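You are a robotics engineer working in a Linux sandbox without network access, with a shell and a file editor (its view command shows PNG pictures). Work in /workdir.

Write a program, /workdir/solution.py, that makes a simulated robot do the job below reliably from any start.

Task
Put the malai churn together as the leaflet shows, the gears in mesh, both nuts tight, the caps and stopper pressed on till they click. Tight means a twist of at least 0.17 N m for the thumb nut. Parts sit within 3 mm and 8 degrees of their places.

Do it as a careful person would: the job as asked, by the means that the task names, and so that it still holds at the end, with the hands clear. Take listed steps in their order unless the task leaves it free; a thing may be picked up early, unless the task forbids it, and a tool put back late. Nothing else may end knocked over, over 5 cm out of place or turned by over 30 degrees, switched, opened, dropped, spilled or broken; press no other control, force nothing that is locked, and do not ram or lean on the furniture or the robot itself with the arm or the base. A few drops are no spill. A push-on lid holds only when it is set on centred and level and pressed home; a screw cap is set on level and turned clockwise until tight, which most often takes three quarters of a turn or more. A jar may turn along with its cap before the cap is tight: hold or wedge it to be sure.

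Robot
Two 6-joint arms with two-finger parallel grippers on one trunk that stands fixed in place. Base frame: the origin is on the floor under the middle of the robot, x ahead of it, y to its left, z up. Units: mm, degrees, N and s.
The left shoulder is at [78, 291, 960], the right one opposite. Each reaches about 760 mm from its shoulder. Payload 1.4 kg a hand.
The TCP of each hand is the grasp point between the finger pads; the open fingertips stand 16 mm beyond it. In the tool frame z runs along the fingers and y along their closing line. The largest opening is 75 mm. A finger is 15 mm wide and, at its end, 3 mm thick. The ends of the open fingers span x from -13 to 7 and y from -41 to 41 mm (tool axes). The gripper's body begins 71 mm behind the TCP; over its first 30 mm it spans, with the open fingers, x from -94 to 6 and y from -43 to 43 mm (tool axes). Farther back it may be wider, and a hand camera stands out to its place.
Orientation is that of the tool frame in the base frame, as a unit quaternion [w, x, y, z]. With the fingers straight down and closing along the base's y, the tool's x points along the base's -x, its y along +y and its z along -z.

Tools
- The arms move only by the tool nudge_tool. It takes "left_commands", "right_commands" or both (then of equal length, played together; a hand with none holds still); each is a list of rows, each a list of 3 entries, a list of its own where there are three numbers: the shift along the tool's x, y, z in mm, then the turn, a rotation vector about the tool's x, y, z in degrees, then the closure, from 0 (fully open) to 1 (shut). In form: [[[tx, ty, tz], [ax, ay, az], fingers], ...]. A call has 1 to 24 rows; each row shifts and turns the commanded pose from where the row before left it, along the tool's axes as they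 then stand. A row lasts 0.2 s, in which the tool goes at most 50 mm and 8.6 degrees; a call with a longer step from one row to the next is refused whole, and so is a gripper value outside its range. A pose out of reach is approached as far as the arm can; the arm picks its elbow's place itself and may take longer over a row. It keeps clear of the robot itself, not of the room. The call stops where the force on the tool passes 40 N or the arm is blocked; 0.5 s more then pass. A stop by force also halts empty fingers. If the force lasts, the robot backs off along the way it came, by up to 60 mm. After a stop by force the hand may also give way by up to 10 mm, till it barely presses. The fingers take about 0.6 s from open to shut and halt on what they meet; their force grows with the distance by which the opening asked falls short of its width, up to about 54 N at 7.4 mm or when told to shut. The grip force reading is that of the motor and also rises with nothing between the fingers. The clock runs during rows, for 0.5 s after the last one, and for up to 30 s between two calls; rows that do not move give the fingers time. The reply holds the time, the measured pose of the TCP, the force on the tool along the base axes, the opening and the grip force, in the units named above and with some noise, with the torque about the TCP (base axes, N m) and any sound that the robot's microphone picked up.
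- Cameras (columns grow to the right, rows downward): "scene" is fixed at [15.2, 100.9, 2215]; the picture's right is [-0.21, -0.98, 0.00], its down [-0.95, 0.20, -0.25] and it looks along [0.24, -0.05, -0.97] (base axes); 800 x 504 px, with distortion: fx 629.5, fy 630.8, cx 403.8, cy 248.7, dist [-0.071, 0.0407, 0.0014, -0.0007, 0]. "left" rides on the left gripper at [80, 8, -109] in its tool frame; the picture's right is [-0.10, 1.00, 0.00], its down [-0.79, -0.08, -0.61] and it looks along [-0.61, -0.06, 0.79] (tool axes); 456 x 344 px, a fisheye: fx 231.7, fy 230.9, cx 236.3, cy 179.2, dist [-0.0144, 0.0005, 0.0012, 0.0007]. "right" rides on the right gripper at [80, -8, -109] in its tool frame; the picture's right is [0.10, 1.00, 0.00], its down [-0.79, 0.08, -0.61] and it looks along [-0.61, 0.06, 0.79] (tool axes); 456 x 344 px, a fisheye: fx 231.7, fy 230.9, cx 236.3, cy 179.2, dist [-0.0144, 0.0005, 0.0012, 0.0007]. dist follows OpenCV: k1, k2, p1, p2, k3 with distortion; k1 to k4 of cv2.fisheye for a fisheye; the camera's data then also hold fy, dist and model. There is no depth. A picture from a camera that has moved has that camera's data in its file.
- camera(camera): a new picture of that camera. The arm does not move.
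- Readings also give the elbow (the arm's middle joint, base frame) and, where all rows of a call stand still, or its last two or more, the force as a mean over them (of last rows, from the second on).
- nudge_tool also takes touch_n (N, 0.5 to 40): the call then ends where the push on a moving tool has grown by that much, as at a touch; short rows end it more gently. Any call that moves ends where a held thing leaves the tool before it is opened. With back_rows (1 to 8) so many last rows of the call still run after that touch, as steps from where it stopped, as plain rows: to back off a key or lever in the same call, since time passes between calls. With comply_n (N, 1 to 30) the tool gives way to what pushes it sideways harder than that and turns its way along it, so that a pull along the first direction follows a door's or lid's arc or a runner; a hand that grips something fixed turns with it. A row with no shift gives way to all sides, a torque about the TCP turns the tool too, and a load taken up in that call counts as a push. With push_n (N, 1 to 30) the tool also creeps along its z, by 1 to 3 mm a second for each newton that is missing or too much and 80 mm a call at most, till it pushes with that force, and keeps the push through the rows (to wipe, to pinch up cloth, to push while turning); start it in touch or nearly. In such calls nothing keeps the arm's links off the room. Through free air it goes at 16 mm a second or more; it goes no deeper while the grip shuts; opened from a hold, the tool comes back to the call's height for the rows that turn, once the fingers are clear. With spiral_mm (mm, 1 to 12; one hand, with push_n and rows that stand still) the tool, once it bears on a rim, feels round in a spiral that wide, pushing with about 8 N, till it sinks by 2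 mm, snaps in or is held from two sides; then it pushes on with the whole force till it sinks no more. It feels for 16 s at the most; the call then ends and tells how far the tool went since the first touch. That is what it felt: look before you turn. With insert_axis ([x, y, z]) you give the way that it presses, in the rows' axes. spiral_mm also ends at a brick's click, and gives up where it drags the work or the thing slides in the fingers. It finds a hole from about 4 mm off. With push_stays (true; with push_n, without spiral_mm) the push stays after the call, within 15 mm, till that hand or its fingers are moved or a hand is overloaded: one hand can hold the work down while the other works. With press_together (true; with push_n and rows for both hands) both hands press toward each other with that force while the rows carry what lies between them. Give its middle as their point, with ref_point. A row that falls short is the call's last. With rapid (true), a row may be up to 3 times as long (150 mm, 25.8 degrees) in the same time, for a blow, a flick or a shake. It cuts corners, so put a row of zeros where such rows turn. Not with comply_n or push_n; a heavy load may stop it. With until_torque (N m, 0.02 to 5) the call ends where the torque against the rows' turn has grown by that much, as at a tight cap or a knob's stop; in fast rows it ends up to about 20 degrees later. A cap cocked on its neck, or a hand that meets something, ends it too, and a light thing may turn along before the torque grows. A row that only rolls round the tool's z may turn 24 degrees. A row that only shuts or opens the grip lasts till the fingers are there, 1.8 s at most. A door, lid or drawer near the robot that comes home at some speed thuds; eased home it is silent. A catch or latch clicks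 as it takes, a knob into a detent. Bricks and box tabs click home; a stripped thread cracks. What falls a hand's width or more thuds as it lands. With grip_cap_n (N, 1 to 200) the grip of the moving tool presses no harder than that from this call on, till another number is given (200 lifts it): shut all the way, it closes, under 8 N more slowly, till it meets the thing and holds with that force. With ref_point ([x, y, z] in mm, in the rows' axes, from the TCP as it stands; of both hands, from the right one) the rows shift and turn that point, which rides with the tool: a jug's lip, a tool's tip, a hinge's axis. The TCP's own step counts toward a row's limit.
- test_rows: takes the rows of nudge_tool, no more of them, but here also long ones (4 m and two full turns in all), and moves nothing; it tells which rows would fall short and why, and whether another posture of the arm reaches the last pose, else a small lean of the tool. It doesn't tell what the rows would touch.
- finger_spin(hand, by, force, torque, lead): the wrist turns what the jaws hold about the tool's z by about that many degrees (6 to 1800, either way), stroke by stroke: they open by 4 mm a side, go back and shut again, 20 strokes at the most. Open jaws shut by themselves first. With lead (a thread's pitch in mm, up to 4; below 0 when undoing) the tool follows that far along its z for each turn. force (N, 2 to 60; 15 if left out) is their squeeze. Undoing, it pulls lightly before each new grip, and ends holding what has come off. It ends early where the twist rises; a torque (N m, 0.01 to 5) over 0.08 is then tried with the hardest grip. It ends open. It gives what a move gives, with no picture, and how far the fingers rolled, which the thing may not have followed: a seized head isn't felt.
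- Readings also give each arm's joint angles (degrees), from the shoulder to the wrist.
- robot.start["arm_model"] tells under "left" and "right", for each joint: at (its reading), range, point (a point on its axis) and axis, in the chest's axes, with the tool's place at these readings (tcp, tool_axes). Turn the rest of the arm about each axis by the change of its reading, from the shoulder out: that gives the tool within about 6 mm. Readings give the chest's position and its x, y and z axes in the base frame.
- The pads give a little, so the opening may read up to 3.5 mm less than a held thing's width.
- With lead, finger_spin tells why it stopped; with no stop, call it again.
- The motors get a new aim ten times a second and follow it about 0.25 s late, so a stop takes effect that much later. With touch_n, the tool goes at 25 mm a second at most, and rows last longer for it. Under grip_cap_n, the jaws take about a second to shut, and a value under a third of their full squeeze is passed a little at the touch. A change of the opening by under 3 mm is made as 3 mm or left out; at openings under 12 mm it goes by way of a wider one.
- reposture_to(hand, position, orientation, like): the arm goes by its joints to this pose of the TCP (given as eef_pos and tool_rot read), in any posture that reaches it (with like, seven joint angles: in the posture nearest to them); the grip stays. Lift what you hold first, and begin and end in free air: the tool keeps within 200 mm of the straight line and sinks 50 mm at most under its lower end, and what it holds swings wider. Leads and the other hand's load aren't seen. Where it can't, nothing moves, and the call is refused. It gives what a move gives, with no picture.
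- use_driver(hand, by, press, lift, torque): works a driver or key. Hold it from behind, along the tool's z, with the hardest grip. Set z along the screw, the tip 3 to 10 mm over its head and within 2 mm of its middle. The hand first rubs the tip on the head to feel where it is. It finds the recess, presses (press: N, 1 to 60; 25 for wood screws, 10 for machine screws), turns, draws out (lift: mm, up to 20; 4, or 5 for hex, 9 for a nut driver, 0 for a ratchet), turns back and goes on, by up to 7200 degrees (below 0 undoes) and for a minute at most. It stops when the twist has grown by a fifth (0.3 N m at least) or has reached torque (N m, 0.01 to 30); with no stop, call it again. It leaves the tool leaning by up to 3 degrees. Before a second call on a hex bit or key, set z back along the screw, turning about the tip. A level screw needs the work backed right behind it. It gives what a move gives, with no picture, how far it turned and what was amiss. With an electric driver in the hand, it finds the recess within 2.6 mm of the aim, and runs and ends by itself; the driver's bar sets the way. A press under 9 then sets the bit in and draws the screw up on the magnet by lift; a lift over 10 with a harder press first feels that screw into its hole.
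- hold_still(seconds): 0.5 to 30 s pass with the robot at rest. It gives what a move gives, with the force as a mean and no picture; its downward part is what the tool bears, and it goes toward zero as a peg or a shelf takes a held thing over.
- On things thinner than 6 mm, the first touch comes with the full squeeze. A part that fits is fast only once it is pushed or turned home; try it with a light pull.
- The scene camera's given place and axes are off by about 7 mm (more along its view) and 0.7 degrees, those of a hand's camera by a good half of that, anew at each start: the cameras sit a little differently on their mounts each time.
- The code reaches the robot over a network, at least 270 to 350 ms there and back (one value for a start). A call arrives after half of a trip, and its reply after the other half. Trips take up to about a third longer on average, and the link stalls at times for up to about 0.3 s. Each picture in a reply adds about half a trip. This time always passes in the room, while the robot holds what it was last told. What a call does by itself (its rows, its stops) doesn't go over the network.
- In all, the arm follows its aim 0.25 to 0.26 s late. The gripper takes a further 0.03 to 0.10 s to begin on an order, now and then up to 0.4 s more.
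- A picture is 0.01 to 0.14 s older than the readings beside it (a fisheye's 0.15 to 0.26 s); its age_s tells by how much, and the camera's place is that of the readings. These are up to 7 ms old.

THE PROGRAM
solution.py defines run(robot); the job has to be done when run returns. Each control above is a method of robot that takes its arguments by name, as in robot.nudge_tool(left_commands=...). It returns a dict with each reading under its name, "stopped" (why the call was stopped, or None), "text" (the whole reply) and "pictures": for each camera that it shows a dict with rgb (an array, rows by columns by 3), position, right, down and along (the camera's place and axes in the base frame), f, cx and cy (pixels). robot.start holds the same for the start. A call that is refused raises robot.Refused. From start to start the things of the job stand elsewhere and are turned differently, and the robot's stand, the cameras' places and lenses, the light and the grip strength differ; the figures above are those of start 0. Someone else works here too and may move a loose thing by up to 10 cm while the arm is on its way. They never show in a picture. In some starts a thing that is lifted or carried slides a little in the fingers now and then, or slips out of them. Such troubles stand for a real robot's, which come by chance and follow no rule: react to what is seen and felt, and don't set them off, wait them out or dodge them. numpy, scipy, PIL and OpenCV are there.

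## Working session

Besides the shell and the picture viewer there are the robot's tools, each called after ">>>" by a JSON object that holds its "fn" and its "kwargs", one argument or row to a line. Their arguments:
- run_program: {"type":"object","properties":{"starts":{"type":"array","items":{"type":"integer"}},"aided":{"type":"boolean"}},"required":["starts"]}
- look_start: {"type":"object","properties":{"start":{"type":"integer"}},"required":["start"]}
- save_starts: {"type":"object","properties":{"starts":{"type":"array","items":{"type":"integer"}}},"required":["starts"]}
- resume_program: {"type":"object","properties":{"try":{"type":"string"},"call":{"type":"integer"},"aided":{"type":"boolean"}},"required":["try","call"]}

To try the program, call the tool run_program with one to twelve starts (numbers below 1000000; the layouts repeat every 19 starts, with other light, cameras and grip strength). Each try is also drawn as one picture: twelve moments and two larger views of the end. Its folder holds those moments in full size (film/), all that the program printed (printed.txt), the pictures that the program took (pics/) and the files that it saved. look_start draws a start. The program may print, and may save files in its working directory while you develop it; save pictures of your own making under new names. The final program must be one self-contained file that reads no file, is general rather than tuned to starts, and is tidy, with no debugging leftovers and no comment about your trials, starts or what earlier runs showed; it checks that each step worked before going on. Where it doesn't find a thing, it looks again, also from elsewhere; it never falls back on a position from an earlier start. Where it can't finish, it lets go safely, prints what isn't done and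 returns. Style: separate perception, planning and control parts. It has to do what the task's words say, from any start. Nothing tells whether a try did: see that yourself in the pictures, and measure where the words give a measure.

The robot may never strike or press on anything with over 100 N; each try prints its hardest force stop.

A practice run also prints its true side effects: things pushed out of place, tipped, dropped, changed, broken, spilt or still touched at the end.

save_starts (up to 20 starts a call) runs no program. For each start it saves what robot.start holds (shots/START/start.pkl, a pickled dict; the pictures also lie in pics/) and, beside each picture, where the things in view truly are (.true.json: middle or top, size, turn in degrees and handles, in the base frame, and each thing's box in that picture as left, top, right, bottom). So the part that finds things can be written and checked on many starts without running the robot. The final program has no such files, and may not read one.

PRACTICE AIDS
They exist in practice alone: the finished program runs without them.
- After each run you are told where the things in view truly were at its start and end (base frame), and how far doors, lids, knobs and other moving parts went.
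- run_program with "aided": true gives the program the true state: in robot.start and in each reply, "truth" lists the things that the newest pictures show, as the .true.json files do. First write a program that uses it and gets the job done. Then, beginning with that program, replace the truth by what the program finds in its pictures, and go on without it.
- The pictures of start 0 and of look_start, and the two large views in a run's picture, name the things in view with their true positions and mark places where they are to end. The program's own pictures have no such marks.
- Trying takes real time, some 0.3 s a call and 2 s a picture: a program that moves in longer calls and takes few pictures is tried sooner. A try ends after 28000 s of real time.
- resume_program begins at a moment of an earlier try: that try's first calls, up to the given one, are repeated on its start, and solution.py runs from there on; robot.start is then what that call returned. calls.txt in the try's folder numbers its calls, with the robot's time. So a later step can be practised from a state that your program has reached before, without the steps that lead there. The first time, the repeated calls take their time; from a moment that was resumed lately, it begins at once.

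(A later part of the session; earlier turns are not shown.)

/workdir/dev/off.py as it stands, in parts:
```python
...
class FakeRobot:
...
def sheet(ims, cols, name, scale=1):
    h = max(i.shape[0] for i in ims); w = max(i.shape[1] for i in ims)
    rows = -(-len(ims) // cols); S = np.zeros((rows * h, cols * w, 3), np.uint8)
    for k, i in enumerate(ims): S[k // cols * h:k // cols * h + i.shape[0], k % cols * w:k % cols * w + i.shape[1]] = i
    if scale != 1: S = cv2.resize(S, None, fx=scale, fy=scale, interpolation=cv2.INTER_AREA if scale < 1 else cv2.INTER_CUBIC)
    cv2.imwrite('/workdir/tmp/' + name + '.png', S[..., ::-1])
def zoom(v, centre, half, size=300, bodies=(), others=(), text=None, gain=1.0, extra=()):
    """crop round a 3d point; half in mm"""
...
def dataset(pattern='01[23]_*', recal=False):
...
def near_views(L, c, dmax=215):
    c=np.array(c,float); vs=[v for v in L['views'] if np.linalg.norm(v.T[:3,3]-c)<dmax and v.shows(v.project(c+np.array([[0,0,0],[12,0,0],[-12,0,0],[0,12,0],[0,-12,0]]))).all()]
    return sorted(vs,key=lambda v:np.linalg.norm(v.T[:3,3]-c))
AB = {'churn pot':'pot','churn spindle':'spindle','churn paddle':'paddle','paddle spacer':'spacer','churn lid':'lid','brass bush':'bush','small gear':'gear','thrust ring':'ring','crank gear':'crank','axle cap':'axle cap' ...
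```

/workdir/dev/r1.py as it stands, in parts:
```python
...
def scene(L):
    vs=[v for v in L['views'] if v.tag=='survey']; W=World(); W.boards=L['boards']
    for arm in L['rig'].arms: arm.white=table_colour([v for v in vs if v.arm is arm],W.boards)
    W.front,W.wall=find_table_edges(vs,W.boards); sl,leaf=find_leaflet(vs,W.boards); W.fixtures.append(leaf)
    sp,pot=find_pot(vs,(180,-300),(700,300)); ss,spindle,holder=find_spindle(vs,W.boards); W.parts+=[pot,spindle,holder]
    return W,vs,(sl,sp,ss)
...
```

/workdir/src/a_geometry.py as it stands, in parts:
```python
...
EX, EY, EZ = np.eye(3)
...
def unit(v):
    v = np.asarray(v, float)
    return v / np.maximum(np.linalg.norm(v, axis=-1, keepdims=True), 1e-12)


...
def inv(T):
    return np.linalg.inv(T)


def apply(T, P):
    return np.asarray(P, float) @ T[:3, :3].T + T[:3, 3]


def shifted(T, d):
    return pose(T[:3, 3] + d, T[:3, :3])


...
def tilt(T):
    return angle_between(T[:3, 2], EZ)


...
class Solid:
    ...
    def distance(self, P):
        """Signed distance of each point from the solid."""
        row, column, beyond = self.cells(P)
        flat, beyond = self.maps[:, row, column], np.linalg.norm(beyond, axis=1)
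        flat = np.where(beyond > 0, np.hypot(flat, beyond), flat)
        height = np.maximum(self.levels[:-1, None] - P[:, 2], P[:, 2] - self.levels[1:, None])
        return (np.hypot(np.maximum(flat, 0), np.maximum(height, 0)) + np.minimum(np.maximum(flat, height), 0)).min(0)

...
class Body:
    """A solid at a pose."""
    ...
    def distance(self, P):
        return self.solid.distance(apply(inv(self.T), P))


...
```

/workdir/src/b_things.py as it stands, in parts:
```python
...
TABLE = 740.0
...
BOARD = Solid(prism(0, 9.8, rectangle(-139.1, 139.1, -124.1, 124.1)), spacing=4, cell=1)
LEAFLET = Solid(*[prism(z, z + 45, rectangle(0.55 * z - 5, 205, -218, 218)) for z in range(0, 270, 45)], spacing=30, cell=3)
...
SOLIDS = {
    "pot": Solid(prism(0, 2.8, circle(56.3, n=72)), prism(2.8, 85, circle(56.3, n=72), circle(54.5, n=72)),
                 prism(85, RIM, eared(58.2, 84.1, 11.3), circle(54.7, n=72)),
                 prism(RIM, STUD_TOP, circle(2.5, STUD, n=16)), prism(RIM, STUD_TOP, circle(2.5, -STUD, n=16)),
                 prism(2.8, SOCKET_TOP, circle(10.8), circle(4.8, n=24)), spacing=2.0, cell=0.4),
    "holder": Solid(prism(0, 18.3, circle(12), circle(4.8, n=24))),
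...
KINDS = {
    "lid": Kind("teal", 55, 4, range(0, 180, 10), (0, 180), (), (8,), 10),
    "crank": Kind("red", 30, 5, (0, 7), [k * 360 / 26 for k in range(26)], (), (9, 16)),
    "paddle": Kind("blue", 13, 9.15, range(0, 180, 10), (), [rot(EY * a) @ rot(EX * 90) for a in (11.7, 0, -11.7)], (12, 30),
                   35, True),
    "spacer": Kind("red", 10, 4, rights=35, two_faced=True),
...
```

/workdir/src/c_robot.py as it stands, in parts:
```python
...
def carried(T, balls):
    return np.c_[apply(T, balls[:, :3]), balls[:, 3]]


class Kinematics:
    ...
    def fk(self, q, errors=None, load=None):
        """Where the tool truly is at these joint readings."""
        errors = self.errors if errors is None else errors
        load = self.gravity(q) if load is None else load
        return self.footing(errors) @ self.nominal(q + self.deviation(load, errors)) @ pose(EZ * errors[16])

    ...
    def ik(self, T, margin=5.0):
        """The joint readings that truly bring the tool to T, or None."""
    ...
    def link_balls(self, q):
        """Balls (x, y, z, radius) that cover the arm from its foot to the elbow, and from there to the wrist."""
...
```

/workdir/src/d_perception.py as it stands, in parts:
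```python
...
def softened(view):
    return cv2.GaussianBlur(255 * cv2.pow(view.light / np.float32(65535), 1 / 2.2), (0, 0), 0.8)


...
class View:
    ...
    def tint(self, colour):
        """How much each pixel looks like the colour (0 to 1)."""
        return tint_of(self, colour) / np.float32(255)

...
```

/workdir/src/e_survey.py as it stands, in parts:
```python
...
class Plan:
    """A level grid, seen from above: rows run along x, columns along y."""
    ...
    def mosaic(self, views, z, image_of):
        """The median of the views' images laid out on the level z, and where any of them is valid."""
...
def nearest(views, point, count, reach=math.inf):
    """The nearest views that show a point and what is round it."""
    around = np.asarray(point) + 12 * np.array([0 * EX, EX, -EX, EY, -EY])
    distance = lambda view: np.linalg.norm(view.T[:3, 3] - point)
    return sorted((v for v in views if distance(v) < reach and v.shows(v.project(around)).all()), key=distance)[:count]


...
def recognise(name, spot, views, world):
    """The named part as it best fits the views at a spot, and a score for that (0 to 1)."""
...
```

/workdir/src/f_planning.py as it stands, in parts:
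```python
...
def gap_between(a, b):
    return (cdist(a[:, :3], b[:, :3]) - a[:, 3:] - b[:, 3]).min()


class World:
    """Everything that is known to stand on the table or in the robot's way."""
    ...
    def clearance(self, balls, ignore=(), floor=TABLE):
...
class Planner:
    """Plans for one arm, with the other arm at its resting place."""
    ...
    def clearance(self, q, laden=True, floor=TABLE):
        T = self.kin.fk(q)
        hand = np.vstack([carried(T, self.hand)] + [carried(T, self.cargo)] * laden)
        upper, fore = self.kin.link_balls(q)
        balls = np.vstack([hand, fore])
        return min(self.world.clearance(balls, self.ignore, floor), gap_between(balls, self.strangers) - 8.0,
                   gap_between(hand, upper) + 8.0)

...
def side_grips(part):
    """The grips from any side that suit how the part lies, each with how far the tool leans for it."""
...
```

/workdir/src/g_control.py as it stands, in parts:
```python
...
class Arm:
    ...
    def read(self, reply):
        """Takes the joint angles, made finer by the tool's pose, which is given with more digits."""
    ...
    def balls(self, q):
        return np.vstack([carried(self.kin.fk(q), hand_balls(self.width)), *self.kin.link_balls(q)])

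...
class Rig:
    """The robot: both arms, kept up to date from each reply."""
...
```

```bash
cd /workdir && cat > dev/mkw.py <<'E'
exec(open('/workdir/dev/r1.py').read().split("if __name__")[0])
for path in sorted(glob.glob('/workdir/runs/01[23]_*'))[int(sys.argv[1])::2]:
    L=dataset(path.split('/')[-1])[0]; W,vs,sc=scene(L); arms=L['rig'].arms
    for t in L['parts']:
        n=AB[t['name']]; c=np.array([*t['centre'][:2],755.])
        if n in KINDS:
            s,b=recognise(n,c,nearest(L['views'],c,3),W)
            if s>.36: W.parts.append(b)
    pickle.dump(dict(path=path,front=W.front,wall=W.wall,leaf=W.fixtures[1].T,boards=[b.T for b in W.boards],parts=[(b.name,b.T,b.flat) for b in W.parts],errors=[a.kin.errors for a in arms],mounts=[a.mount for a in arms],start=L['start']),open(f'/workdir/tmp/w{L["n"]}.pkl','wb'))
E
(python3 dev/mkw.py 0 & python3 dev/mkw.py 1; wait); cat >> dev/off.py <<'E'
def load_world(n):
    d=pickle.load(open(f'/workdir/tmp/w{n}.pkl','rb')); W=World(); W.front,W.wall=d['front'],d['wall']
    W.fixtures.append(Body('leaflet',LEAFLET,d['leaf'])); W.boards=[Body('board',BOARD,T) for T in d['boards']]
    for name,T,flat in d['parts']: b=Body(name,SOLIDS[name],T); b.flat=flat; W.parts.append(b)
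    rig=Rig(FakeRobot(d['start']))
    for a,e,m in zip(rig.arms,d['errors'],d['mounts']): a.kin.errors=e; a.mount=m; a.q=a.home; a.width=40
    return W,rig.arms
def why(pl,T,away=None):
    away = -30 * T[:3, 2] if away is None else away
    for nm,d,lim in (('at',0*EZ,-1.2),('near',5*unit(away),1),('high',away,1)):
        q=pl.kin.ik(shifted(T,d))
        if q is None:
            q=pl.kin.ik(shifted(T,d),-4)
            return nm+' ik '+('far' if q is None else 'j%d'%(1+np.argmin(np.minimum(q-pl.kin.limits[:,0],pl.kin.limits[:,1]-q))))
        if pl.clearance(q,False)<lim:
            hand=carried(pl.kin.fk(q),pl.hand); upper,fore=pl.kin.link_balls(q); balls=np.vstack([hand,fore])
            c=[((b.distance(balls[:,:3])-balls[:,3]).min(),b.name) for b in pl.world.bodies if b not in pl.ignore]+[((balls[:,2]-balls[:,3]).min()-TABLE,'table'),((balls[:,1]-balls[:,3]).min()-pl.world.wall-10,'wall'),(gap_between(balls,pl.strangers)-8,'other'),(gap_between(hand,upper)+8,'self')]
            return nm+' '+min(c)[1]
    return 'ok'
E
cat > tmp/x.py <<'E'
exec(open('/workdir/dev/off.py').read())
from collections import Counter
for n in range(12):
    W,arms=load_world(n); print(n,'front',W.front,'wall',W.wall,end='; ')
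print()
for n,name in ((10,'paddle'),(2,'gear'),(1,'ring')):
    W,arms=load_world(n)
    for p in W.parts:
        if p.name==name and tilt(p.T)>4:
            print(n,name,p.middle,'tilt',tilt(p.T),'z',p.T[:3,2],'x',p.T[:3,0],'board',[apply(inv(b.T),p.middle) for b in W.boards])
            gs=list(side_grips(p))
            for arm in arms:
                pl=Planner(W,arm,gs[0][0].width+12,[p]) if gs else None
                print('  ',arm.hand,len(gs),Counter(why(pl,p.T@g.T) for g,_ in gs))
E
python3 tmp/x.py
```

```text
0 front 275.0 wall -535.0; 1 front 225.0 wall -635.0; 2 front 175.0 wall -530.0; 3 front 275.0 wall -490.0; 4 front 225.0 wall -585.0; 5 front 225.0 wall -580.0; 6 front 225.0 wall -535.0; 7 front 225.0 wall -685.0; 8 front 225.0 wall -585.0; 9 front 275.0 wall -590.0; 10 front 175.0 wall -580.0; 11 front 325.0 wall -535.0; 
10 paddle [428.16 422.54 759.94] tilt 6.090441177563555 z [0.03 0.1  0.99] x [ 0.48  0.87 -0.1 ] board [array([ 61.46, 103.43,  19.94]), array([ 66.  , 714.03,  19.94])]
   left 726 Counter({'ok': 363, 'at ik far': 268, 'at ik j6': 40, 'at lid': 23, 'at ik j4': 18, 'high ik j4': 9, 'high ik j6': 4, 'at board': 1})
   right 726 Counter({'at ik far': 726})
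10 paddle [194.27 292.17 751.47] tilt 88.96441445881977 z [0.99 0.17 0.02] x [-0.16  0.97 -0.19] board [array([-172.45,  -26.92,   11.47]), array([-163.47,  576.01,   11.47])]
   left 58 Counter({'at slab': 21, 'at ik j3': 20, 'at ik far': 11, 'at ik j6': 5, 'at board': 1})
   right 58 Counter({'at ik far': 50, 'at slab': 8})
2 gear [ 214.32 -140.29  754.02] tilt 26.41153859940168 z [-0.44  0.    0.9 ] x [0.39 0.9  0.19] board [array([-181.85, -492.2 ,   14.02]), array([-152.2 ,   70.1 ,   14.02])]
   left 633 Counter({'at slab': 439, 'at ik far': 94, 'at ik j6': 60, 'at ik j4': 17, 'at board': 8, 'at axle cap': 6, 'ok': 6, 'at table': 2, 'near board': 1})
   right 633 Counter({'at slab': 328, 'at ik far': 214, 'at ik j3': 30, 'at ik j6': 26, 'at board': 19, 'at axle cap': 16})
1 ring [ 271.39 -330.03  747.91] tilt 35.265198652320365 z [-0.58  0.01  0.82] x [0.82 0.03 0.58] board [array([-138.09, -605.28,    7.91]), array([-145.19,  -19.51,    7.91])]
   left 497 Counter({'at ik far': 497})
   right 497 Counter({'at ik far': 272, 'at slab': 84, 'at board': 80, 'at ik j3': 34, 'at gear': 13, 'at nut': 10, 'near slab': 3, 'at stopper': 1})
```

```bash
cd /workdir && cat > tmp/x.py <<'E'
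exec(open('/workdir/dev/r1.py').read().split("if __name__")[0])
L=dataset(glob.glob('/workdir/runs/01[23]_start4')[0].split('/')[-1])[0]; W,vs,sc=scene(L)
c=np.array([t for t in L['parts'] if t['name']=='axle cap'][0]['centre'],float)
ims=[zoom(v,c,60,250,gain=1.5) for v in nearest(vs,c,5)]+[zoom(v,c,60,250,gain=1.5) for v in near_views(L,c)[:3]]
plan=Plan((150,-560),(650,-60),2.0)
for col in ('black',):
    m,k=plan.mosaic(vs,755,lambda v:v.tint(col)); ims.append(np.dstack([np.uint8(m*255)]*3)[::-1,::-1].copy())
m=np.dstack([plan.mosaic(vs,755,lambda v:softened(v)[...,i])[0] for i in range(3)]); ims.append(np.uint8(m)[::-1,::-1].copy())
sheet(ims,5,'a')
E
python3 tmp/x.py
```

```text
(no output)
```

View /workdir/tmp/a.png

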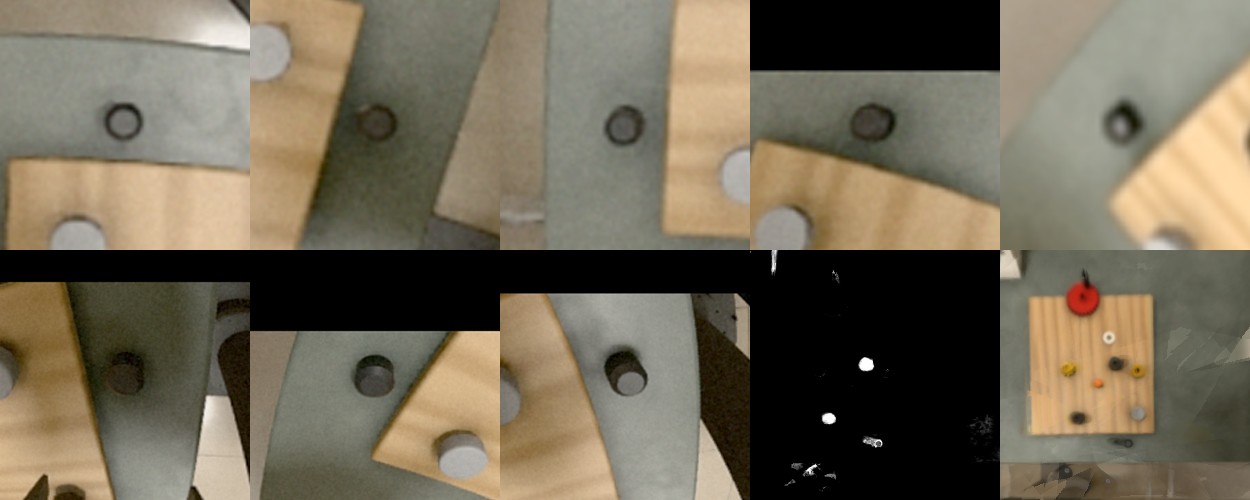

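```bash
cd /workdir; cat build.sh; wc -l src/* dev/*.py; cat src/a_geometry.py src/b_things.py
```

```text
#!/bin/sh
# build.sh -> final program;  build.sh dev/x.py [more] -> dev program with harness
cd /workdir
if [ -z "$1" ]; then cat src/*.py | grep -v '#D$' > solution.py; else cat src/*.py dev/ck.py "$@" dev/harness.py > solution.py; fi
python3 -m py_compile solution.py
   274 src/a_geometry.py
   184 src/b_things.py
   142 src/c_robot.py
   326 src/d_perception.py
   294 src/e_survey.py
   312 src/f_planning.py
   252 src/g_control.py
   390 src/h_job.py
    59 dev/a2.py
    14 dev/a4.py
     8 dev/a5.py
    14 dev/a6.py
    17 dev/ba0.py
    95 dev/ba1.py
    38 dev/base0.py
    42 dev/c1.py
    34 dev/ck.py
    39 dev/common.py
    67 dev/ctl0.py
   182 dev/edge.py
    67 dev/fin.py
    58 dev/harness.py
    79 dev/kin.py
    41 dev/m1.py
    50 dev/m2.py
     9 dev/mkw.py
     1 dev/none.py
   101 dev/off.py
    24 dev/p1.py
    43 dev/p2.py
    37 dev/p3.py
    30 dev/p4.py
    15 dev/p5.py
    31 dev/p6.py
    17 dev/p7.py
    41 dev/p8.py
    37 dev/p9.py
    12 dev/r1.py
    12 dev/r2.py
    16 dev/r3.py
    24 dev/s1.py
    57 dev/shapes.py
    24 dev/t1.py
    17 dev/t2.py
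    28 dev/t3.py
    30 dev/t4.py
    47 dev/util.py
    11 dev/v1.py
    15 dev/v2.py
  3757 total
"""Puts the malai churn together with two arms, guided by the hand cameras.

Parts of this file: geometry, models (the things and the robot), perception, planning, control, the job.
Units: mm, degrees, N. Poses are 4 x 4 matrices in the base frame unless said otherwise.
"""
import copy
import functools
import itertools
import math

import cv2
import numpy as np
from scipy.linalg import block_diag
from scipy.spatial.distance import cdist
from scipy.spatial.transform import Rotation

# ======================================================================================================
# Geometry
# ======================================================================================================

EX, EY, EZ = np.eye(3)
DOWN = np.diag([-1.0, 1.0, -1.0])


def unit(v):
    v = np.asarray(v, float)
    return v / np.maximum(np.linalg.norm(v, axis=-1, keepdims=True), 1e-12)


def wrap(angle, period=360.0):
    return (angle + period / 2) % period - period / 2


def ramp(x, low, high):
    return np.clip((x - low) / (high - low), 0, 1)


def heading(v):
    return math.degrees(math.atan2(v[1], v[0]))


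def angle_between(a, b):
    return math.degrees(math.acos(np.clip(unit(a) @ unit(b), -1, 1)))


def rot(v):
    return cv2.Rodrigues(np.radians(np.asarray(v, float)))[0]


def rotvec(R):
    return np.degrees(cv2.Rodrigues(np.ascontiguousarray(R))[0].ravel())


def swing(a, b):
    """The smallest rotation that takes direction a to direction b."""
    axis = np.cross(a, b)
    if np.linalg.norm(axis) < 1e-9:
        axis = np.cross(a, [0.6, 0.8, 0.0])
    return rot(unit(axis) * angle_between(a, b))


def pose(p=(0, 0, 0), R=None):
    T = np.eye(4)
    T[:3, 3] = p
    if R is not None:
        T[:3, :3] = R
    return T


def upright(p, yaw=0.0):
    return pose(p, rot(EZ * yaw))


def inv(T):
    return np.linalg.inv(T)


def apply(T, P):
    return np.asarray(P, float) @ T[:3, :3].T + T[:3, 3]


def shifted(T, d):
    return pose(T[:3, 3] + d, T[:3, :3])


def nudged(T, x):
    """T shifted by x[:3] and turned about its own origin by x[3:], both along the outer axes."""
    return pose(T[:3, 3] + x[:3], rot(x[3:]) @ T[:3, :3])


def difference(T, origin):
    """The x for which nudged(origin, x) is T."""
    return np.concatenate([T[:3, 3] - origin[:3, 3], rotvec(T[:3, :3] @ origin[:3, :3].T)])


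def tilt(T):
    return angle_between(T[:3, 2], EZ)


def lean(tool):
    return 180 - tilt(tool)


def level_distance(a, b):
    return np.linalg.norm(np.asarray(a)[..., :2] - np.asarray(b)[..., :2], axis=-1)


def strongest(options):
    """Of tuples that begin with a score, the one with the highest score, or None."""
    return max(options, key=lambda option: option[0], default=None)


def circle(r, x=0.0, y=0.0, n=36):
    a = np.arange(n) * 2 * np.pi / n
    return np.c_[x + r * np.cos(a), y + r * np.sin(a)]


def hexagon(flats):
    return circle(flats / math.sqrt(3), n=6)


def rectangle(x0, x1, y0, y1):
    return np.array([[x1, y1], [x0, y1], [x0, y0], [x1, y0]], float)


def toothed(teeth, profile):
    """An outline that repeats profile, a list of (share of the pitch, radius)."""
    share, r = np.array(profile).T
    a = (np.arange(teeth)[:, None] + share) * 2 * np.pi / teeth
    return np.c_[(r * np.cos(a)).ravel(), (r * np.sin(a)).ravel()]


def eared(r, reach, half, rounded=False, n=30):
    """The outline of a disc with two opposite tabs along x."""
    a = np.linspace(1, -1, n + 1) * (math.asin(half / r) - np.pi / 2) + np.pi / 2
    end = np.linspace(-np.pi / 2, np.pi / 2, 13)
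    tab = np.c_[reach - half + half * np.cos(end), half * np.sin(end)] if rounded else [[reach, -half], [reach, half]]
    side = np.vstack([tab, np.c_[r * np.cos(a), r * np.sin(a)]])
    return np.vstack([side, -side])


def prism(z0, z1, outline, *holes, top=None):
    """A slice of a solid; with top, its outline tapers to that one on the way up."""
    return z0, z1, [(outline, outline if top is None else top)] + [(h[::-1], h[::-1]) for h in holes]


class Solid:
    """A union of prisms, kept as points along its edges and as a stack of distance maps."""

    def __init__(self, *prisms, spacing=1.2, cell=0.25):
        self.prisms, self.cell = prisms, cell
        self.sample_edges(spacing)
        self.low, self.high = self.points.min(0) - 1, self.points.max(0) + 1
        self.middle = (self.low + self.high) / 2
        self.radius = np.linalg.norm(self.points - self.middle, axis=1).max()
        self.rasterise()
        self.find_exposed_edges()

    def sample_edges(self, spacing):
        rows = []
        for z0, z1, loops in self.prisms:
            for low, high in loops:
                A, B = np.c_[low, np.full(len(low), z0)], np.c_[high, np.full(len(low), z1)]
                side = unit(np.cross(np.roll(A, -1, 0) - A, B - A))
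                flat = np.tile(EZ, (len(A), 1))
                for a, b, other in ((A, np.roll(A, -1, 0), -flat), (B, np.roll(B, -1, 0), flat),
                                    (A, B, np.roll(side, 1, 0))):
                    length = np.linalg.norm(b - a, axis=1)
                    count = np.maximum(1, np.round(length / spacing + 0.013)).astype(int)
                    i = np.repeat(np.arange(len(a)), count)
                    t = (np.arange(len(i)) - (np.cumsum(count) - count)[i] + 0.5) / count[i]
                    rows.append(np.c_[a[i] + (b - a)[i] * t[:, None], unit(b - a)[i], side[i], other[i],
                                      (length / count)[i]])
        rows = np.vstack(rows)
        self.points, self.tangents, self.n1, self.n2 = (rows[:, i:i + 3].copy() for i in (0, 3, 6, 9))
        self.lengths = rows[:, 12]

    def rasterise(self):
        self.levels = np.unique([z for p in self.prisms for z in p[:2]])
        self.corner = self.low[:2] - 2 * self.cell
        size = np.ceil((self.high - self.low)[:2] / self.cell).astype(int) + 5
        self.volume = np.zeros((len(self.levels) + 1, size[1], size[0]), bool)
        for z0, z1, loops in self.prisms:
            outlines = [np.round((top - self.corner) / self.cell * 16).astype(np.int32) for _, top in loops]
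            mask = cv2.fillPoly(np.zeros(size[::-1], np.uint8), outlines, 1, shift=4)
            self.volume[np.searchsorted(self.levels, z0) + 1:np.searchsorted(self.levels, z1) + 1] |= mask > 0
        reach = lambda mask: cv2.distanceTransform(mask.astype(np.uint8), cv2.DIST_L2, 5)
        self.maps = np.array([reach(~mask) - reach(mask) for mask in self.volume[1:-1]]) * self.cell

    def find_exposed_edges(self):
        self.sharp = (self.n1 * self.n2).sum(1) < 0.85
        probe = lambda a, b: self.contains(self.points + 2 * self.cell * (a * self.n1 + b * self.n2))
        corner, beside, below = probe(1, 1), probe(1, -1), probe(-1, 1)
        level = np.abs(self.tangents[:, 2]) < 1e-6
        standing = self.sharp & corner & ~beside & level
        self.exposed = standing | ~(corner | self.sharp & (beside | below))
        self.n2[standing] *= -1
        self.outward = unit(self.n1 + self.n2)
        self.concave = standing | self.sharp & ~level & (np.cross(self.n2, self.n1)[:, 2] < 0)

    def cells(self, P):
        at = (P[..., :2] - self.corner) / self.cell
        held = np.clip(at, 0, np.array(self.volume.shape[:0:-1]) - 1)
        return np.rint(held[..., 1]).astype(int), np.rint(held[..., 0]).astype(int), (at - held) * self.cell

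    def contains(self, P):
        row, column, _ = self.cells(P)
        return self.volume[np.searchsorted(self.levels, P[..., 2]), row, column]

    def distance(self, P):
        """Signed distance of each point from the solid."""
        row, column, beyond = self.cells(P)
        flat, beyond = self.maps[:, row, column], np.linalg.norm(beyond, axis=1)
        flat = np.where(beyond > 0, np.hypot(flat, beyond), flat)
        height = np.maximum(self.levels[:-1, None] - P[:, 2], P[:, 2] - self.levels[1:, None])
        return (np.hypot(np.maximum(flat, 0), np.maximum(height, 0)) + np.minimum(np.maximum(flat, height), 0)).min(0)

    def hides(self, P, eye):
        """Which of the points have some of the solid between them and the eye."""
        d = eye - P
        d = np.where(np.abs(d) < 1e-9, 1e-9, d)
        a, b = (self.low - P) / d, (self.high - P) / d
        near, far = np.minimum(a, b).max(1).clip(0, 1), np.maximum(a, b).min(1).clip(0, 1)
        hit = far > near
        if hit.any():
            steps = int(((far - near) * np.linalg.norm(d, axis=1))[hit].max() / 1.5) + 3
            t = near[hit, None] + (far - near)[hit, None] * np.linspace(0, 1, steps)
            hit[hit] = self.contains(P[hit, None] + t[..., None] * d[hit, None]).any(1)
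        return hit

    def visible(self, eye):
        """Indices of the edge points seen from the eye, and which of them lie on an occluding edge."""
        d = eye - self.points
        f1, f2 = (d * self.n1).sum(1) > 0, (d * self.n2).sum(1) > 0
        i = np.flatnonzero(((f1 != f2) & ~self.concave | self.sharp & f1 & f2) & self.exposed)
        i = i[~self.hides(self.points[i] + 2 * self.cell * self.outward[i], eye)]
        return i, f1[i] != f2[i]


class Body:
    """A solid at a pose."""

    def __init__(self, name, solid, T):
        self.name, self.solid, self.T, self.flat = name, solid, T, True

    @property
    def middle(self):
        return apply(self.T, self.solid.middle)

    def at(self, T):
        return Body(self.name, self.solid, T)

    def turned(self, yaw):
        return self.at(self.T @ upright(0 * EZ, yaw))

    def distance(self, P):
        return self.solid.distance(apply(inv(self.T), P))


class Held:
    """A body that a hand holds by a grip, at the pose T in the tool frame."""

    def __init__(self, body, grip, T):
        self.body, self.grip, self.T = body, grip, T

    def body_at(self, tool):
        return self.body.at(tool @ self.T)


def move(things, T):
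    for thing in things:
        thing.T = T @ thing.T


# ======================================================================================================
# Models: the things
# ======================================================================================================

TIP = 16.0  # how far the fingertips stand beyond the TCP
TABLE = 740.0
BOARD_TOP = 750.0
SLAB = Solid(prism(845, 897, rectangle(-80, 164, -428, 428)), spacing=20, cell=2)
BOARD = Solid(prism(0, 9.8, rectangle(-139.1, 139.1, -124.1, 124.1)), spacing=4, cell=1)
LEAFLET = Solid(*[prism(z, z + 45, rectangle(0.55 * z - 5, 205, -218, 218)) for z in range(0, 270, 45)], spacing=30, cell=3)

STUD, AXLE, FILLER, HANDLE = 73.2, 44.1, -36.1, 22.7  # distances from the middle of pot, lid or crank gear
SOCKET_TOP, RIM, STUD_TOP = 26.8, 86.6, 104.3
COLLAR, SPINDLE_TOP = 20.5, 120.5
LID_TOP, BOSS_TOP, AXLE_TOP = 6.3, 11.5, 37.3
HOLDER = (90.5, 70.7)  # the spindle's holder, from the middle of its board


def gear(teeth, *flank):
    """A gear's outline; flank lists (share of the pitch, radius) from a tooth's tip to its root."""
    return toothed(teeth, [(-share, r) for share, r in flank[::-1]] + list(flank))


def pin(z0, z1, z2, r, tip, x=0.0, y=0.0):
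    return prism(z0, z1, circle(r, x, y, 24)), prism(z1, z2, circle(r, x, y, 24), top=circle(tip, x, y, 24))


def cap(r, tip):
    return Solid(prism(0, 11.6, circle(r), circle(5.2)), prism(11.6, 15.1, circle(r), top=circle(tip)))


SOLIDS = {
    "pot": Solid(prism(0, 2.8, circle(56.3, n=72)), prism(2.8, 85, circle(56.3, n=72), circle(54.5, n=72)),
                 prism(85, RIM, eared(58.2, 84.1, 11.3), circle(54.7, n=72)),
                 prism(RIM, STUD_TOP, circle(2.5, STUD, n=16)), prism(RIM, STUD_TOP, circle(2.5, -STUD, n=16)),
                 prism(2.8, SOCKET_TOP, circle(10.8), circle(4.8, n=24)), spacing=2.0, cell=0.4),
    "holder": Solid(prism(0, 18.3, circle(12), circle(4.8, n=24))),
    "spindle": Solid(prism(0, COLLAR, circle(4, n=24)), prism(COLLAR, 24.7, circle(8.9)), prism(24.7, 117.7, hexagon(8.1)),
                     prism(117.7, SPINDLE_TOP, hexagon(8.1), top=hexagon(5.1))),
    "paddle": Solid(prism(0, 18.3, circle(10.9), hexagon(8.75)[::-1, ::-1]), prism(0, 18.3, rectangle(8, 45, -1.75, 1.75)),
                    prism(0, 18.3, rectangle(-45, -8, -1.75, 1.75))),
    "spacer": Solid(prism(0, 8, circle(9.85), circle(5.55))),
    "lid": Solid(prism(0, LID_TOP, eared(59.3, 86.4, 13.1, True), circle(3.7, STUD, n=16), circle(3.7, -STUD, n=16),
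                       circle(8.4), circle(10.4, 0, FILLER)), prism(LID_TOP, BOSS_TOP, circle(9.1, 0, AXLE)),
                 *pin(BOSS_TOP, 35.3, AXLE_TOP, 4.9, 3.8, y=AXLE), spacing=2.0, cell=0.4),
    "ring": Solid(prism(0, 4, circle(11.35), circle(5.55))),
    "bush": Solid(prism(0, 6.2, circle(8), circle(5.55)), prism(6.2, 13.9, circle(11.8), circle(5.55))),
    "stopper": Solid(prism(0, 6, circle(10)), prism(6, 15.8, circle(13))),
    "nut": Solid(prism(0, 4.3, circle(7.5), circle(4)), prism(4.3, 15.1, circle(12.55), circle(4))),
    "crank": Solid(prism(0, 9.1, gear(26, (0.03, 33.7), (0.16, 31.85), (0.3, 28.25)), circle(5.65)),
                   prism(9.1, 12.7, circle(8.8), circle(5.65)), *pin(9.1, 38, 42.1, 7.4, 5.1, y=HANDLE)),
    "gear": Solid(prism(0, 10.1, gear(10, (0.04, 14.25), (0.13, 13.07), (0.33, 9.4)), hexagon(8.7)),
                  prism(10.1, 18.1, circle(9.2), hexagon(8.7))),
    "spindle cap": cap(7.95, 5.2),
    "axle cap": cap(9.1, 6.3),
}


class Kind:
    """How a loose part looks and may lie.

    patch: the radius of its coloured patch; yaws: turns to try when it stands; twins: turns that leave its outline
    alike; sides: ways to lie on its side; leans: tilts at which it may rest on a board's edge; rights: the tilt from
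    which it surely falls back onto its foot."""

    def __init__(self, colour, patch, height, yaws=(0,), twins=(), sides=(rot(EY * 90),), leans=(15, 28, 40, 54, 68),
                 rights=20, two_faced=False):
        self.colour, self.patch, self.centre, self.yaws, self.twins = colour, patch, EZ * height, yaws, twins
        self.sides, self.leans, self.rights, self.two_faced = sides, leans, rights, two_faced
        self.round = len(yaws) == 1


KINDS = {
    "lid": Kind("teal", 55, 4, range(0, 180, 10), (0, 180), (), (8,), 10),
    "crank": Kind("red", 30, 5, (0, 7), [k * 360 / 26 for k in range(26)], (), (9, 16)),
    "paddle": Kind("blue", 13, 9.15, range(0, 180, 10), (), [rot(EY * a) @ rot(EX * 90) for a in (11.7, 0, -11.7)], (12, 30),
                   35, True),
    "spacer": Kind("red", 10, 4, rights=35, two_faced=True),
    "gear": Kind("yellow", 12, 8, (0, 18), range(0, 180, 36), rights=30),
    "bush": Kind("yellow", 12, 8),
    "nut": Kind("black", 11, 9),
    "axle cap": Kind("black", 11, 7.5),
    "spindle cap": Kind("orange", 8, 7.5),
    "stopper": Kind("grey", 12, 9),
    "ring": Kind("white", 11, 2, rights=35, two_faced=True),
}
LOOKALIKES = [("gear", "bush"), ("nut", "axle cap"), ("stopper", "ring")]
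WEIGHTS = {"pot": 11.0, "spindle": 0.5, "lid": 0.8, "crank": 0.4}  # N; the other parts weigh next to nothing
ANY_YAW = range(0, 360, 15)


class Grip:
    """A way to hold a part: the tool's pose T in the part's frame, the pinched point and the part's width there.

    The tool may end up higher by slack."""

    def __init__(self, T, pinch, width, slack=1.0, cost=0.0):
        self.T, self.pinch, self.width, self.slack, self.cost = T, np.array(pinch, float), width, slack, cost


def from_above(width, tips, slack=2.0, at=(0, 0), yaws=ANY_YAW):
    """Grips along the part's axis, round the upright line through at, with the fingertips at the height tips."""
    return [Grip(pose([*at, tips + TIP], rot(EZ * yaw) @ DOWN), (*at, tips + 4), width, slack) for yaw in yaws]


def from_any_side(width, pinch, closings=None, reaches=(9, 6, 3), offsets=(0, 3, -3)):
    """Grips that pinch a point along one of the closing lines, with the fingertips past it by one of the reaches."""
    for closing in np.c_[circle(1, n=24), np.zeros(24)] if closings is None else closings:
        for angle in range(0, 360, 10):
            z = rot(closing * angle) @ (EY if closing[2] else -EZ)
            R = np.array([np.cross(closing, z), closing, z]).T
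            for reach, offset in itertools.product(reaches, offsets):
                yield Grip(pose(pinch + R @ [-offset, 0, reach - TIP], R), pinch, width, cost=(9 - reach + abs(offset)) / 3)


def turned_about_z(axis, yaws):
    return [rot(EZ * yaw) @ axis for yaw in yaws]


ACROSS_PADDLE = (0, 180, 15, -15, 165, 195, 30, -30, 150, 210)
UPRIGHT_GRIPS = {
    "spindle": from_above(8.1, 88.0, 4, yaws=range(0, 360, 60)),
    "paddle": from_above(21.8, 7.0, 3, yaws=ACROSS_PADDLE),
    "spacer": from_above(19.7, 1.0),
    "lid": from_above(9.8, 15.0, at=(0, AXLE)),
    "ring": from_above(22.7, 0.0, 0.5),
    "bush": from_above(23.6, 8.0, 1.7),
    "stopper": from_above(26.0, 8.5),
    "nut": from_above(25.1, 5.0, 2.5),
    "crank": from_above(14.8, 18.0, 3, (0, HANDLE)),
    "gear": from_above(18.4, 11.5, 1.5),
    "spindle cap": from_above(15.9, 3.5),
    "axle cap": from_above(18.2, 3.5),
}
PINCHES = {
    "pot": [(4.5, (55.4 * c, 55.4 * s, 76), turned_about_z(np.array([c, s, 0]), (0, 180)), (9,), (0,))
            for c, s in circle(1, n=12) if abs(s) > 0.6],
    "spindle": [(8.1, (0, 0, 100), turned_about_z(EY, range(0, 360, 60)))],
    "paddle": [(21.8, (0, 0, 12), turned_about_z(EY, ACROSS_PADDLE)), (18.3, (25, 0, 9.15), (EZ, -EZ), (7, 4), (0,)),
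               (18.3, (-25, 0, 9.15), (EZ, -EZ), (7, 4), (0,))],
    "spacer": [(19.7, (0, 0, 4))],
    "lid": [(9.8, (0, AXLE, 24))],
    "ring": [(22.7, (0, 0, 2), None, (6, 3, 1.5))],
    "bush": [(23.6, (0, 0, 10))],
    "stopper": [(26.0, (0, 0, 11))],
    "nut": [(25.1, (0, 0, 9.7))],
    "crank": [(14.8, (0, HANDLE, 27))],
    "gear": [(28.0, (0, 0, 5.5))],
    "spindle cap": [(15.9, (0, 0, 7))],
    "axle cap": [(18.2, (0, 0, 7))],
}


class Place:
    """Where a part goes: onto its host at xy and the height z, turned by one of the yaws.

    It gets there through mouths, each a host and the height of its top, and is let go drop above its seat.
    Then it may have to be pressed or screwed home."""

    def __init__(self, name, host, xy, z, mouths, yaws=ANY_YAW, drop=0.0, home=None):
        self.name, self.host, self.xy, self.z, self.mouths = name, host, xy, z, mouths
        self.yaws, self.drop, self.home = yaws, drop, home


MIDDLE = (0, 0)
ON_SPINDLE, ON_AXLE, IN_LID, ON_STUDS = ("spindle", SPINDLE_TOP), ("lid", AXLE_TOP), ("lid", LID_TOP), ("pot", STUD_TOP)
LEAFLET_STEPS = [
    Place("spindle", "pot", MIDDLE, SOCKET_TOP - COLLAR, [("pot", SOCKET_TOP)], (30, 210)),
    Place("paddle", "spindle", MIDDLE, 24.7, [ON_SPINDLE], (-30, 150), 12),
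    Place("spacer", "spindle", MIDDLE, 43.0, [ON_SPINDLE], drop=6),
    Place("paddle", "spindle", MIDDLE, 51.0, [ON_SPINDLE], (30, 210), 4),
    Place("lid", "pot", MIDDLE, RIM, [ON_SPINDLE, ON_STUDS], (0, 180)),
    Place("ring", "lid", (0, AXLE), BOSS_TOP, [ON_AXLE], drop=4),
    Place("bush", "lid", MIDDLE, 0.1, [ON_SPINDLE, IN_LID], home="push"),
    Place("stopper", "lid", (0, FILLER), 0.3, [IN_LID], home="click"),
    Place("nut", "pot", (STUD, 0), RIM + LID_TOP, [ON_STUDS], drop=4, home="screw"),
    Place("nut", "pot", (-STUD, 0), RIM + LID_TOP, [ON_STUDS], drop=4, home="screw"),
    Place("crank", "lid", (0, AXLE), BOSS_TOP + 4, [ON_AXLE], (0,)),
    Place("gear", "spindle", MIDDLE, 94.3, [ON_SPINDLE], range(0, 360, 60)),
    Place("spindle cap", "spindle", MIDDLE, 112.0, [ON_SPINDLE], home="click"),
    Place("axle cap", "lid", (0, AXLE), 28.2, [ON_AXLE], home="click"),
]
```

```bash
cd /workdir; cat src/c_robot.py
```

```text
# ======================================================================================================
# Models: the robot
# ======================================================================================================

HANDS = ("left", "right")
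REAL_JOINTS = [0, 1, 3, 4, 5, 6]
SQUARE = np.array([0.0, 0.0, 90.0, 90.0, 90.0, 0.0])  # the posture in which all axes lie along the base's
OPEN = 75.0

# A finger, level by level from its tip: z, far x, near x, inner y and outer y (y from the pad).
FINGER = np.array([
    [16, -5.5, 5.6, 0.0, 2.9], [12, -9.4, 6.0, 0.0, 3.5], [6, -14.3, 5.9, 0.0, 4.6], [-2, -21.5, 5.8, 0.2, 6.1],
    [-12, -30.6, 6.0, 0.8, 7.7], [-22, -39.0, 6.0, 1.3, 11.8], [-32, -48.4, 6.0, 2.0, 16.0],
    [-42, -58.4, 6.0, 2.8, 20.3], [-50, -74.0, 6.0, 3.0, 23.2], [-56, -92.0, 6.0, 3.0, 24.5],
    [-80, -92.0, 6.0, 3.0, 28.0]])


def finger_balls():
    balls, z = [], TIP - 1.3
    while z > -66:
        far, near, inner, outer = (np.interp(-z, -FINGER[:, 0], FINGER[:, k]) for k in range(1, 5))
        r = (outer - inner) / 2
        count = math.ceil((near - far - 2 * r) / (1.3 * r)) + 1
        balls += [[x, inner + r, z, 1.15 * r] for x in np.linspace(far + r, near - r, count)]
        z -= 1.3 * r
    return np.array(balls)


FINGER_BALLS = finger_balls()
PALM_BALLS = np.array([[x, y, -88, 20] for x in (-80, -56, -32, -8) for y in (-30, -10, 10, 30)]
                      + [[-44, 0, z, 36] for z in (-110, -140, -170)]
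                      + [[x, 0, -118, 18] for x in (0, 20, 40, 60)] + [[80, 0, -116, 28]], float)


def hand_balls(width):
    """Balls (x, y, z, radius) that cover the hand, in the tool frame."""
    finger = FINGER_BALLS + [0, width / 2, 0, 0]
    return np.vstack([finger, finger * [1, -1, 1, 1], PALM_BALLS])


def carried(T, balls):
    return np.c_[apply(T, balls[:, :3]), balls[:, 3]]


class Kinematics:
    """One arm. Its errors: six joint offsets, four joints' give under gravity, its foot's pose, its hand's length."""

    USUAL_ERRORS = np.array([0, 0.1, 0.15, 0, 0, 0, 0.06, -0.12, 0.32, 0.1, -2.5, -0.5, -3.4, 0, -0.95, 0, -3.0])
    ERROR_SPREAD = np.array([0.7, 0.6, 0.5, 2.6, 2.4, 2.6, 0.02, 0.04, 0.08, 0.1, 14, 5, 4, 0.2, 0.3, 0.1, 1.0])
    ZEROED_AT = np.array([0.0, 30.0, 95.0, 54.0, 90.0, 0.0])  # in this posture the TCP is read almost truly
    MASSES = np.array([1.0, 1.0, 0.4, 0.4, 0.7])

    def __init__(self, model, chest):
        self.limits = np.array(model["range"])[REAL_JOINTS]
        self.zero = np.array(model["at"])[REAL_JOINTS]
        self.axes = unit(np.array(model["axis"])[REAL_JOINTS])
        self.points = np.array(model["point"])[REAL_JOINTS] + chest
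        self.tool = pose(model["tcp"] + chest, Rotation.from_matrix(np.array(model["tool_axes"]).T).as_matrix())
        self.tool, axes, self.points = self.chain(SQUARE)
        self.axes, self.zero = np.round(axes), SQUARE
        self.foot = self.points[0]
        self.wrist = np.array([self.points[5, 0], self.foot[1], self.points[4, 2]])
        self.errors = self.USUAL_ERRORS.copy()
        slopes = self.slopes(self.ZEROED_AT, np.eye(4))[:3]
        self.weight = np.diag(self.ERROR_SPREAD ** -2.0) + slopes.T @ slopes / 1.2 ** 2

    def chain(self, q):
        """The tool's pose as the robot reads it, and each joint's axis and a point on it."""
        R, p = np.eye(3), np.zeros(3)
        axes, points = np.empty((6, 3)), np.empty((6, 3))
        for j, angle in enumerate(q - self.zero):
            axes[j], points[j] = R @ self.axes[j], R @ self.points[j] + p
            R = R @ rot(self.axes[j] * angle)
            p = points[j] - R @ self.points[j]
        return pose(p, R) @ self.tool, axes, points

    def nominal(self, q):
        return self.chain(q)[0]

    def jacobian(self, q, point=(0, 0, 0)):
        """Shift of a point of the tool, and turn of the tool, for a degree of each joint."""
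        T, axes, points = self.chain(q)
        return np.vstack([np.radians(np.cross(axes, apply(T, point) - points)).T, axes.T])

    def gravity(self, q):
        """The torque of the arm's own weight about each joint, in N m."""
        T, axes, p = self.chain(q)
        centres = np.array([(p[1] + p[2]) / 2, (p[2] + p[3]) / 2, p[3], p[4], apply(T, [-44, 0, -100])])
        beyond = np.triu(np.ones((6, 5)), -1) * self.MASSES
        arm = beyond @ centres - beyond.sum(1)[:, None] * p
        return (arm[:, 0] * axes[:, 1] - arm[:, 1] * axes[:, 0]) * 9.81e-3

    def deviation(self, load, errors):
        return errors[:6] + np.concatenate([[0], errors[6:10], [0]]) * load

    def footing(self, errors):
        return nudged(pose(self.foot), errors[10:16]) @ pose(-self.foot)

    def fk(self, q, errors=None, load=None):
        """Where the tool truly is at these joint readings."""
        errors = self.errors if errors is None else errors
        load = self.gravity(q) if load is None else load
        return self.footing(errors) @ self.nominal(q + self.deviation(load, errors)) @ pose(EZ * errors[16])

    def slopes(self, q, frame):
        """How a frame on the tool moves for a unit of each of the errors."""
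        load = self.gravity(q)
        at = self.fk(q, load=load) @ frame
        moved = [self.fk(q, self.errors + 0.05 * e, load) @ frame for e in np.eye(len(self.errors))]
        return np.array([difference(T, at) for T in moved]).T / 0.05

    def ik(self, T, margin=5.0):
        """The joint readings that truly bring the tool to T, or None."""
        M = inv(self.footing(self.errors)) @ T @ inv(self.tool @ pose(EZ * self.errors[16]))
        w = apply(M, self.wrist) - self.foot
        azimuth = math.atan2(w[1], w[0])
        R = rot(-EZ * math.degrees(azimuth)) @ M[:3, :3]
        pitch, side, roll = math.atan2(R[0, 2], R[2, 2]), -math.asin(R[1, 2]), math.atan2(R[1, 0], R[1, 1])
        flat = lambda v: complex(v[0], -v[2])
        upper, fore = flat(self.points[2] - self.points[1]), flat(self.points[3] - self.points[2])
        span = (complex(math.hypot(w[0], w[1]), -w[2]) - flat(self.points[1] - self.foot)
                - flat(self.wrist - self.points[3]) * np.exp(1j * pitch))
        stretch = (abs(span) ** 2 - abs(upper) ** 2 - abs(fore) ** 2) / (2 * abs(upper) * abs(fore))
        if abs(stretch) > math.cos(math.radians(15 + 3 * margin)):
            return None
        elbow = math.acos(stretch) - np.angle(fore / upper)
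        shoulder = np.angle(span / (upper + fore * np.exp(1j * elbow)))
        turns = np.degrees([azimuth, shoulder, elbow, pitch - shoulder - elbow, side, roll])
        q = SQUARE + self.axes.sum(1) * wrap(turns)
        q = q - self.deviation(self.gravity(q), self.errors)
        return q if np.all((q > self.limits[:, 0] + margin) & (q < self.limits[:, 1] - margin)) else None

    def link_balls(self, q):
        """Balls (x, y, z, radius) that cover the arm from its foot to the elbow, and from there to the wrist."""
        _, axes, p = self.chain(q + self.errors[:6])
        wrist = p[4] + axes[4] * ((p[5] - p[4]) @ axes[4])
        upper = [[*p[0], 60]] + [[*(p[1] + (p[2] - p[1]) * t), 55] for t in (0, 0.2, 0.4, 0.6)]
        fore = [[*(p[2] + (p[3] - p[2]) * t), 55] for t in (0, 0.25, 0.5, 0.75, 1)]
        fore += [[*wrist, 42], [*(p[4] + 35 * axes[4]), 48], [*((p[3] + p[4]) / 2), 48]]
        return [carried(self.footing(self.errors), np.array(balls)) for balls in (upper, fore)]
```

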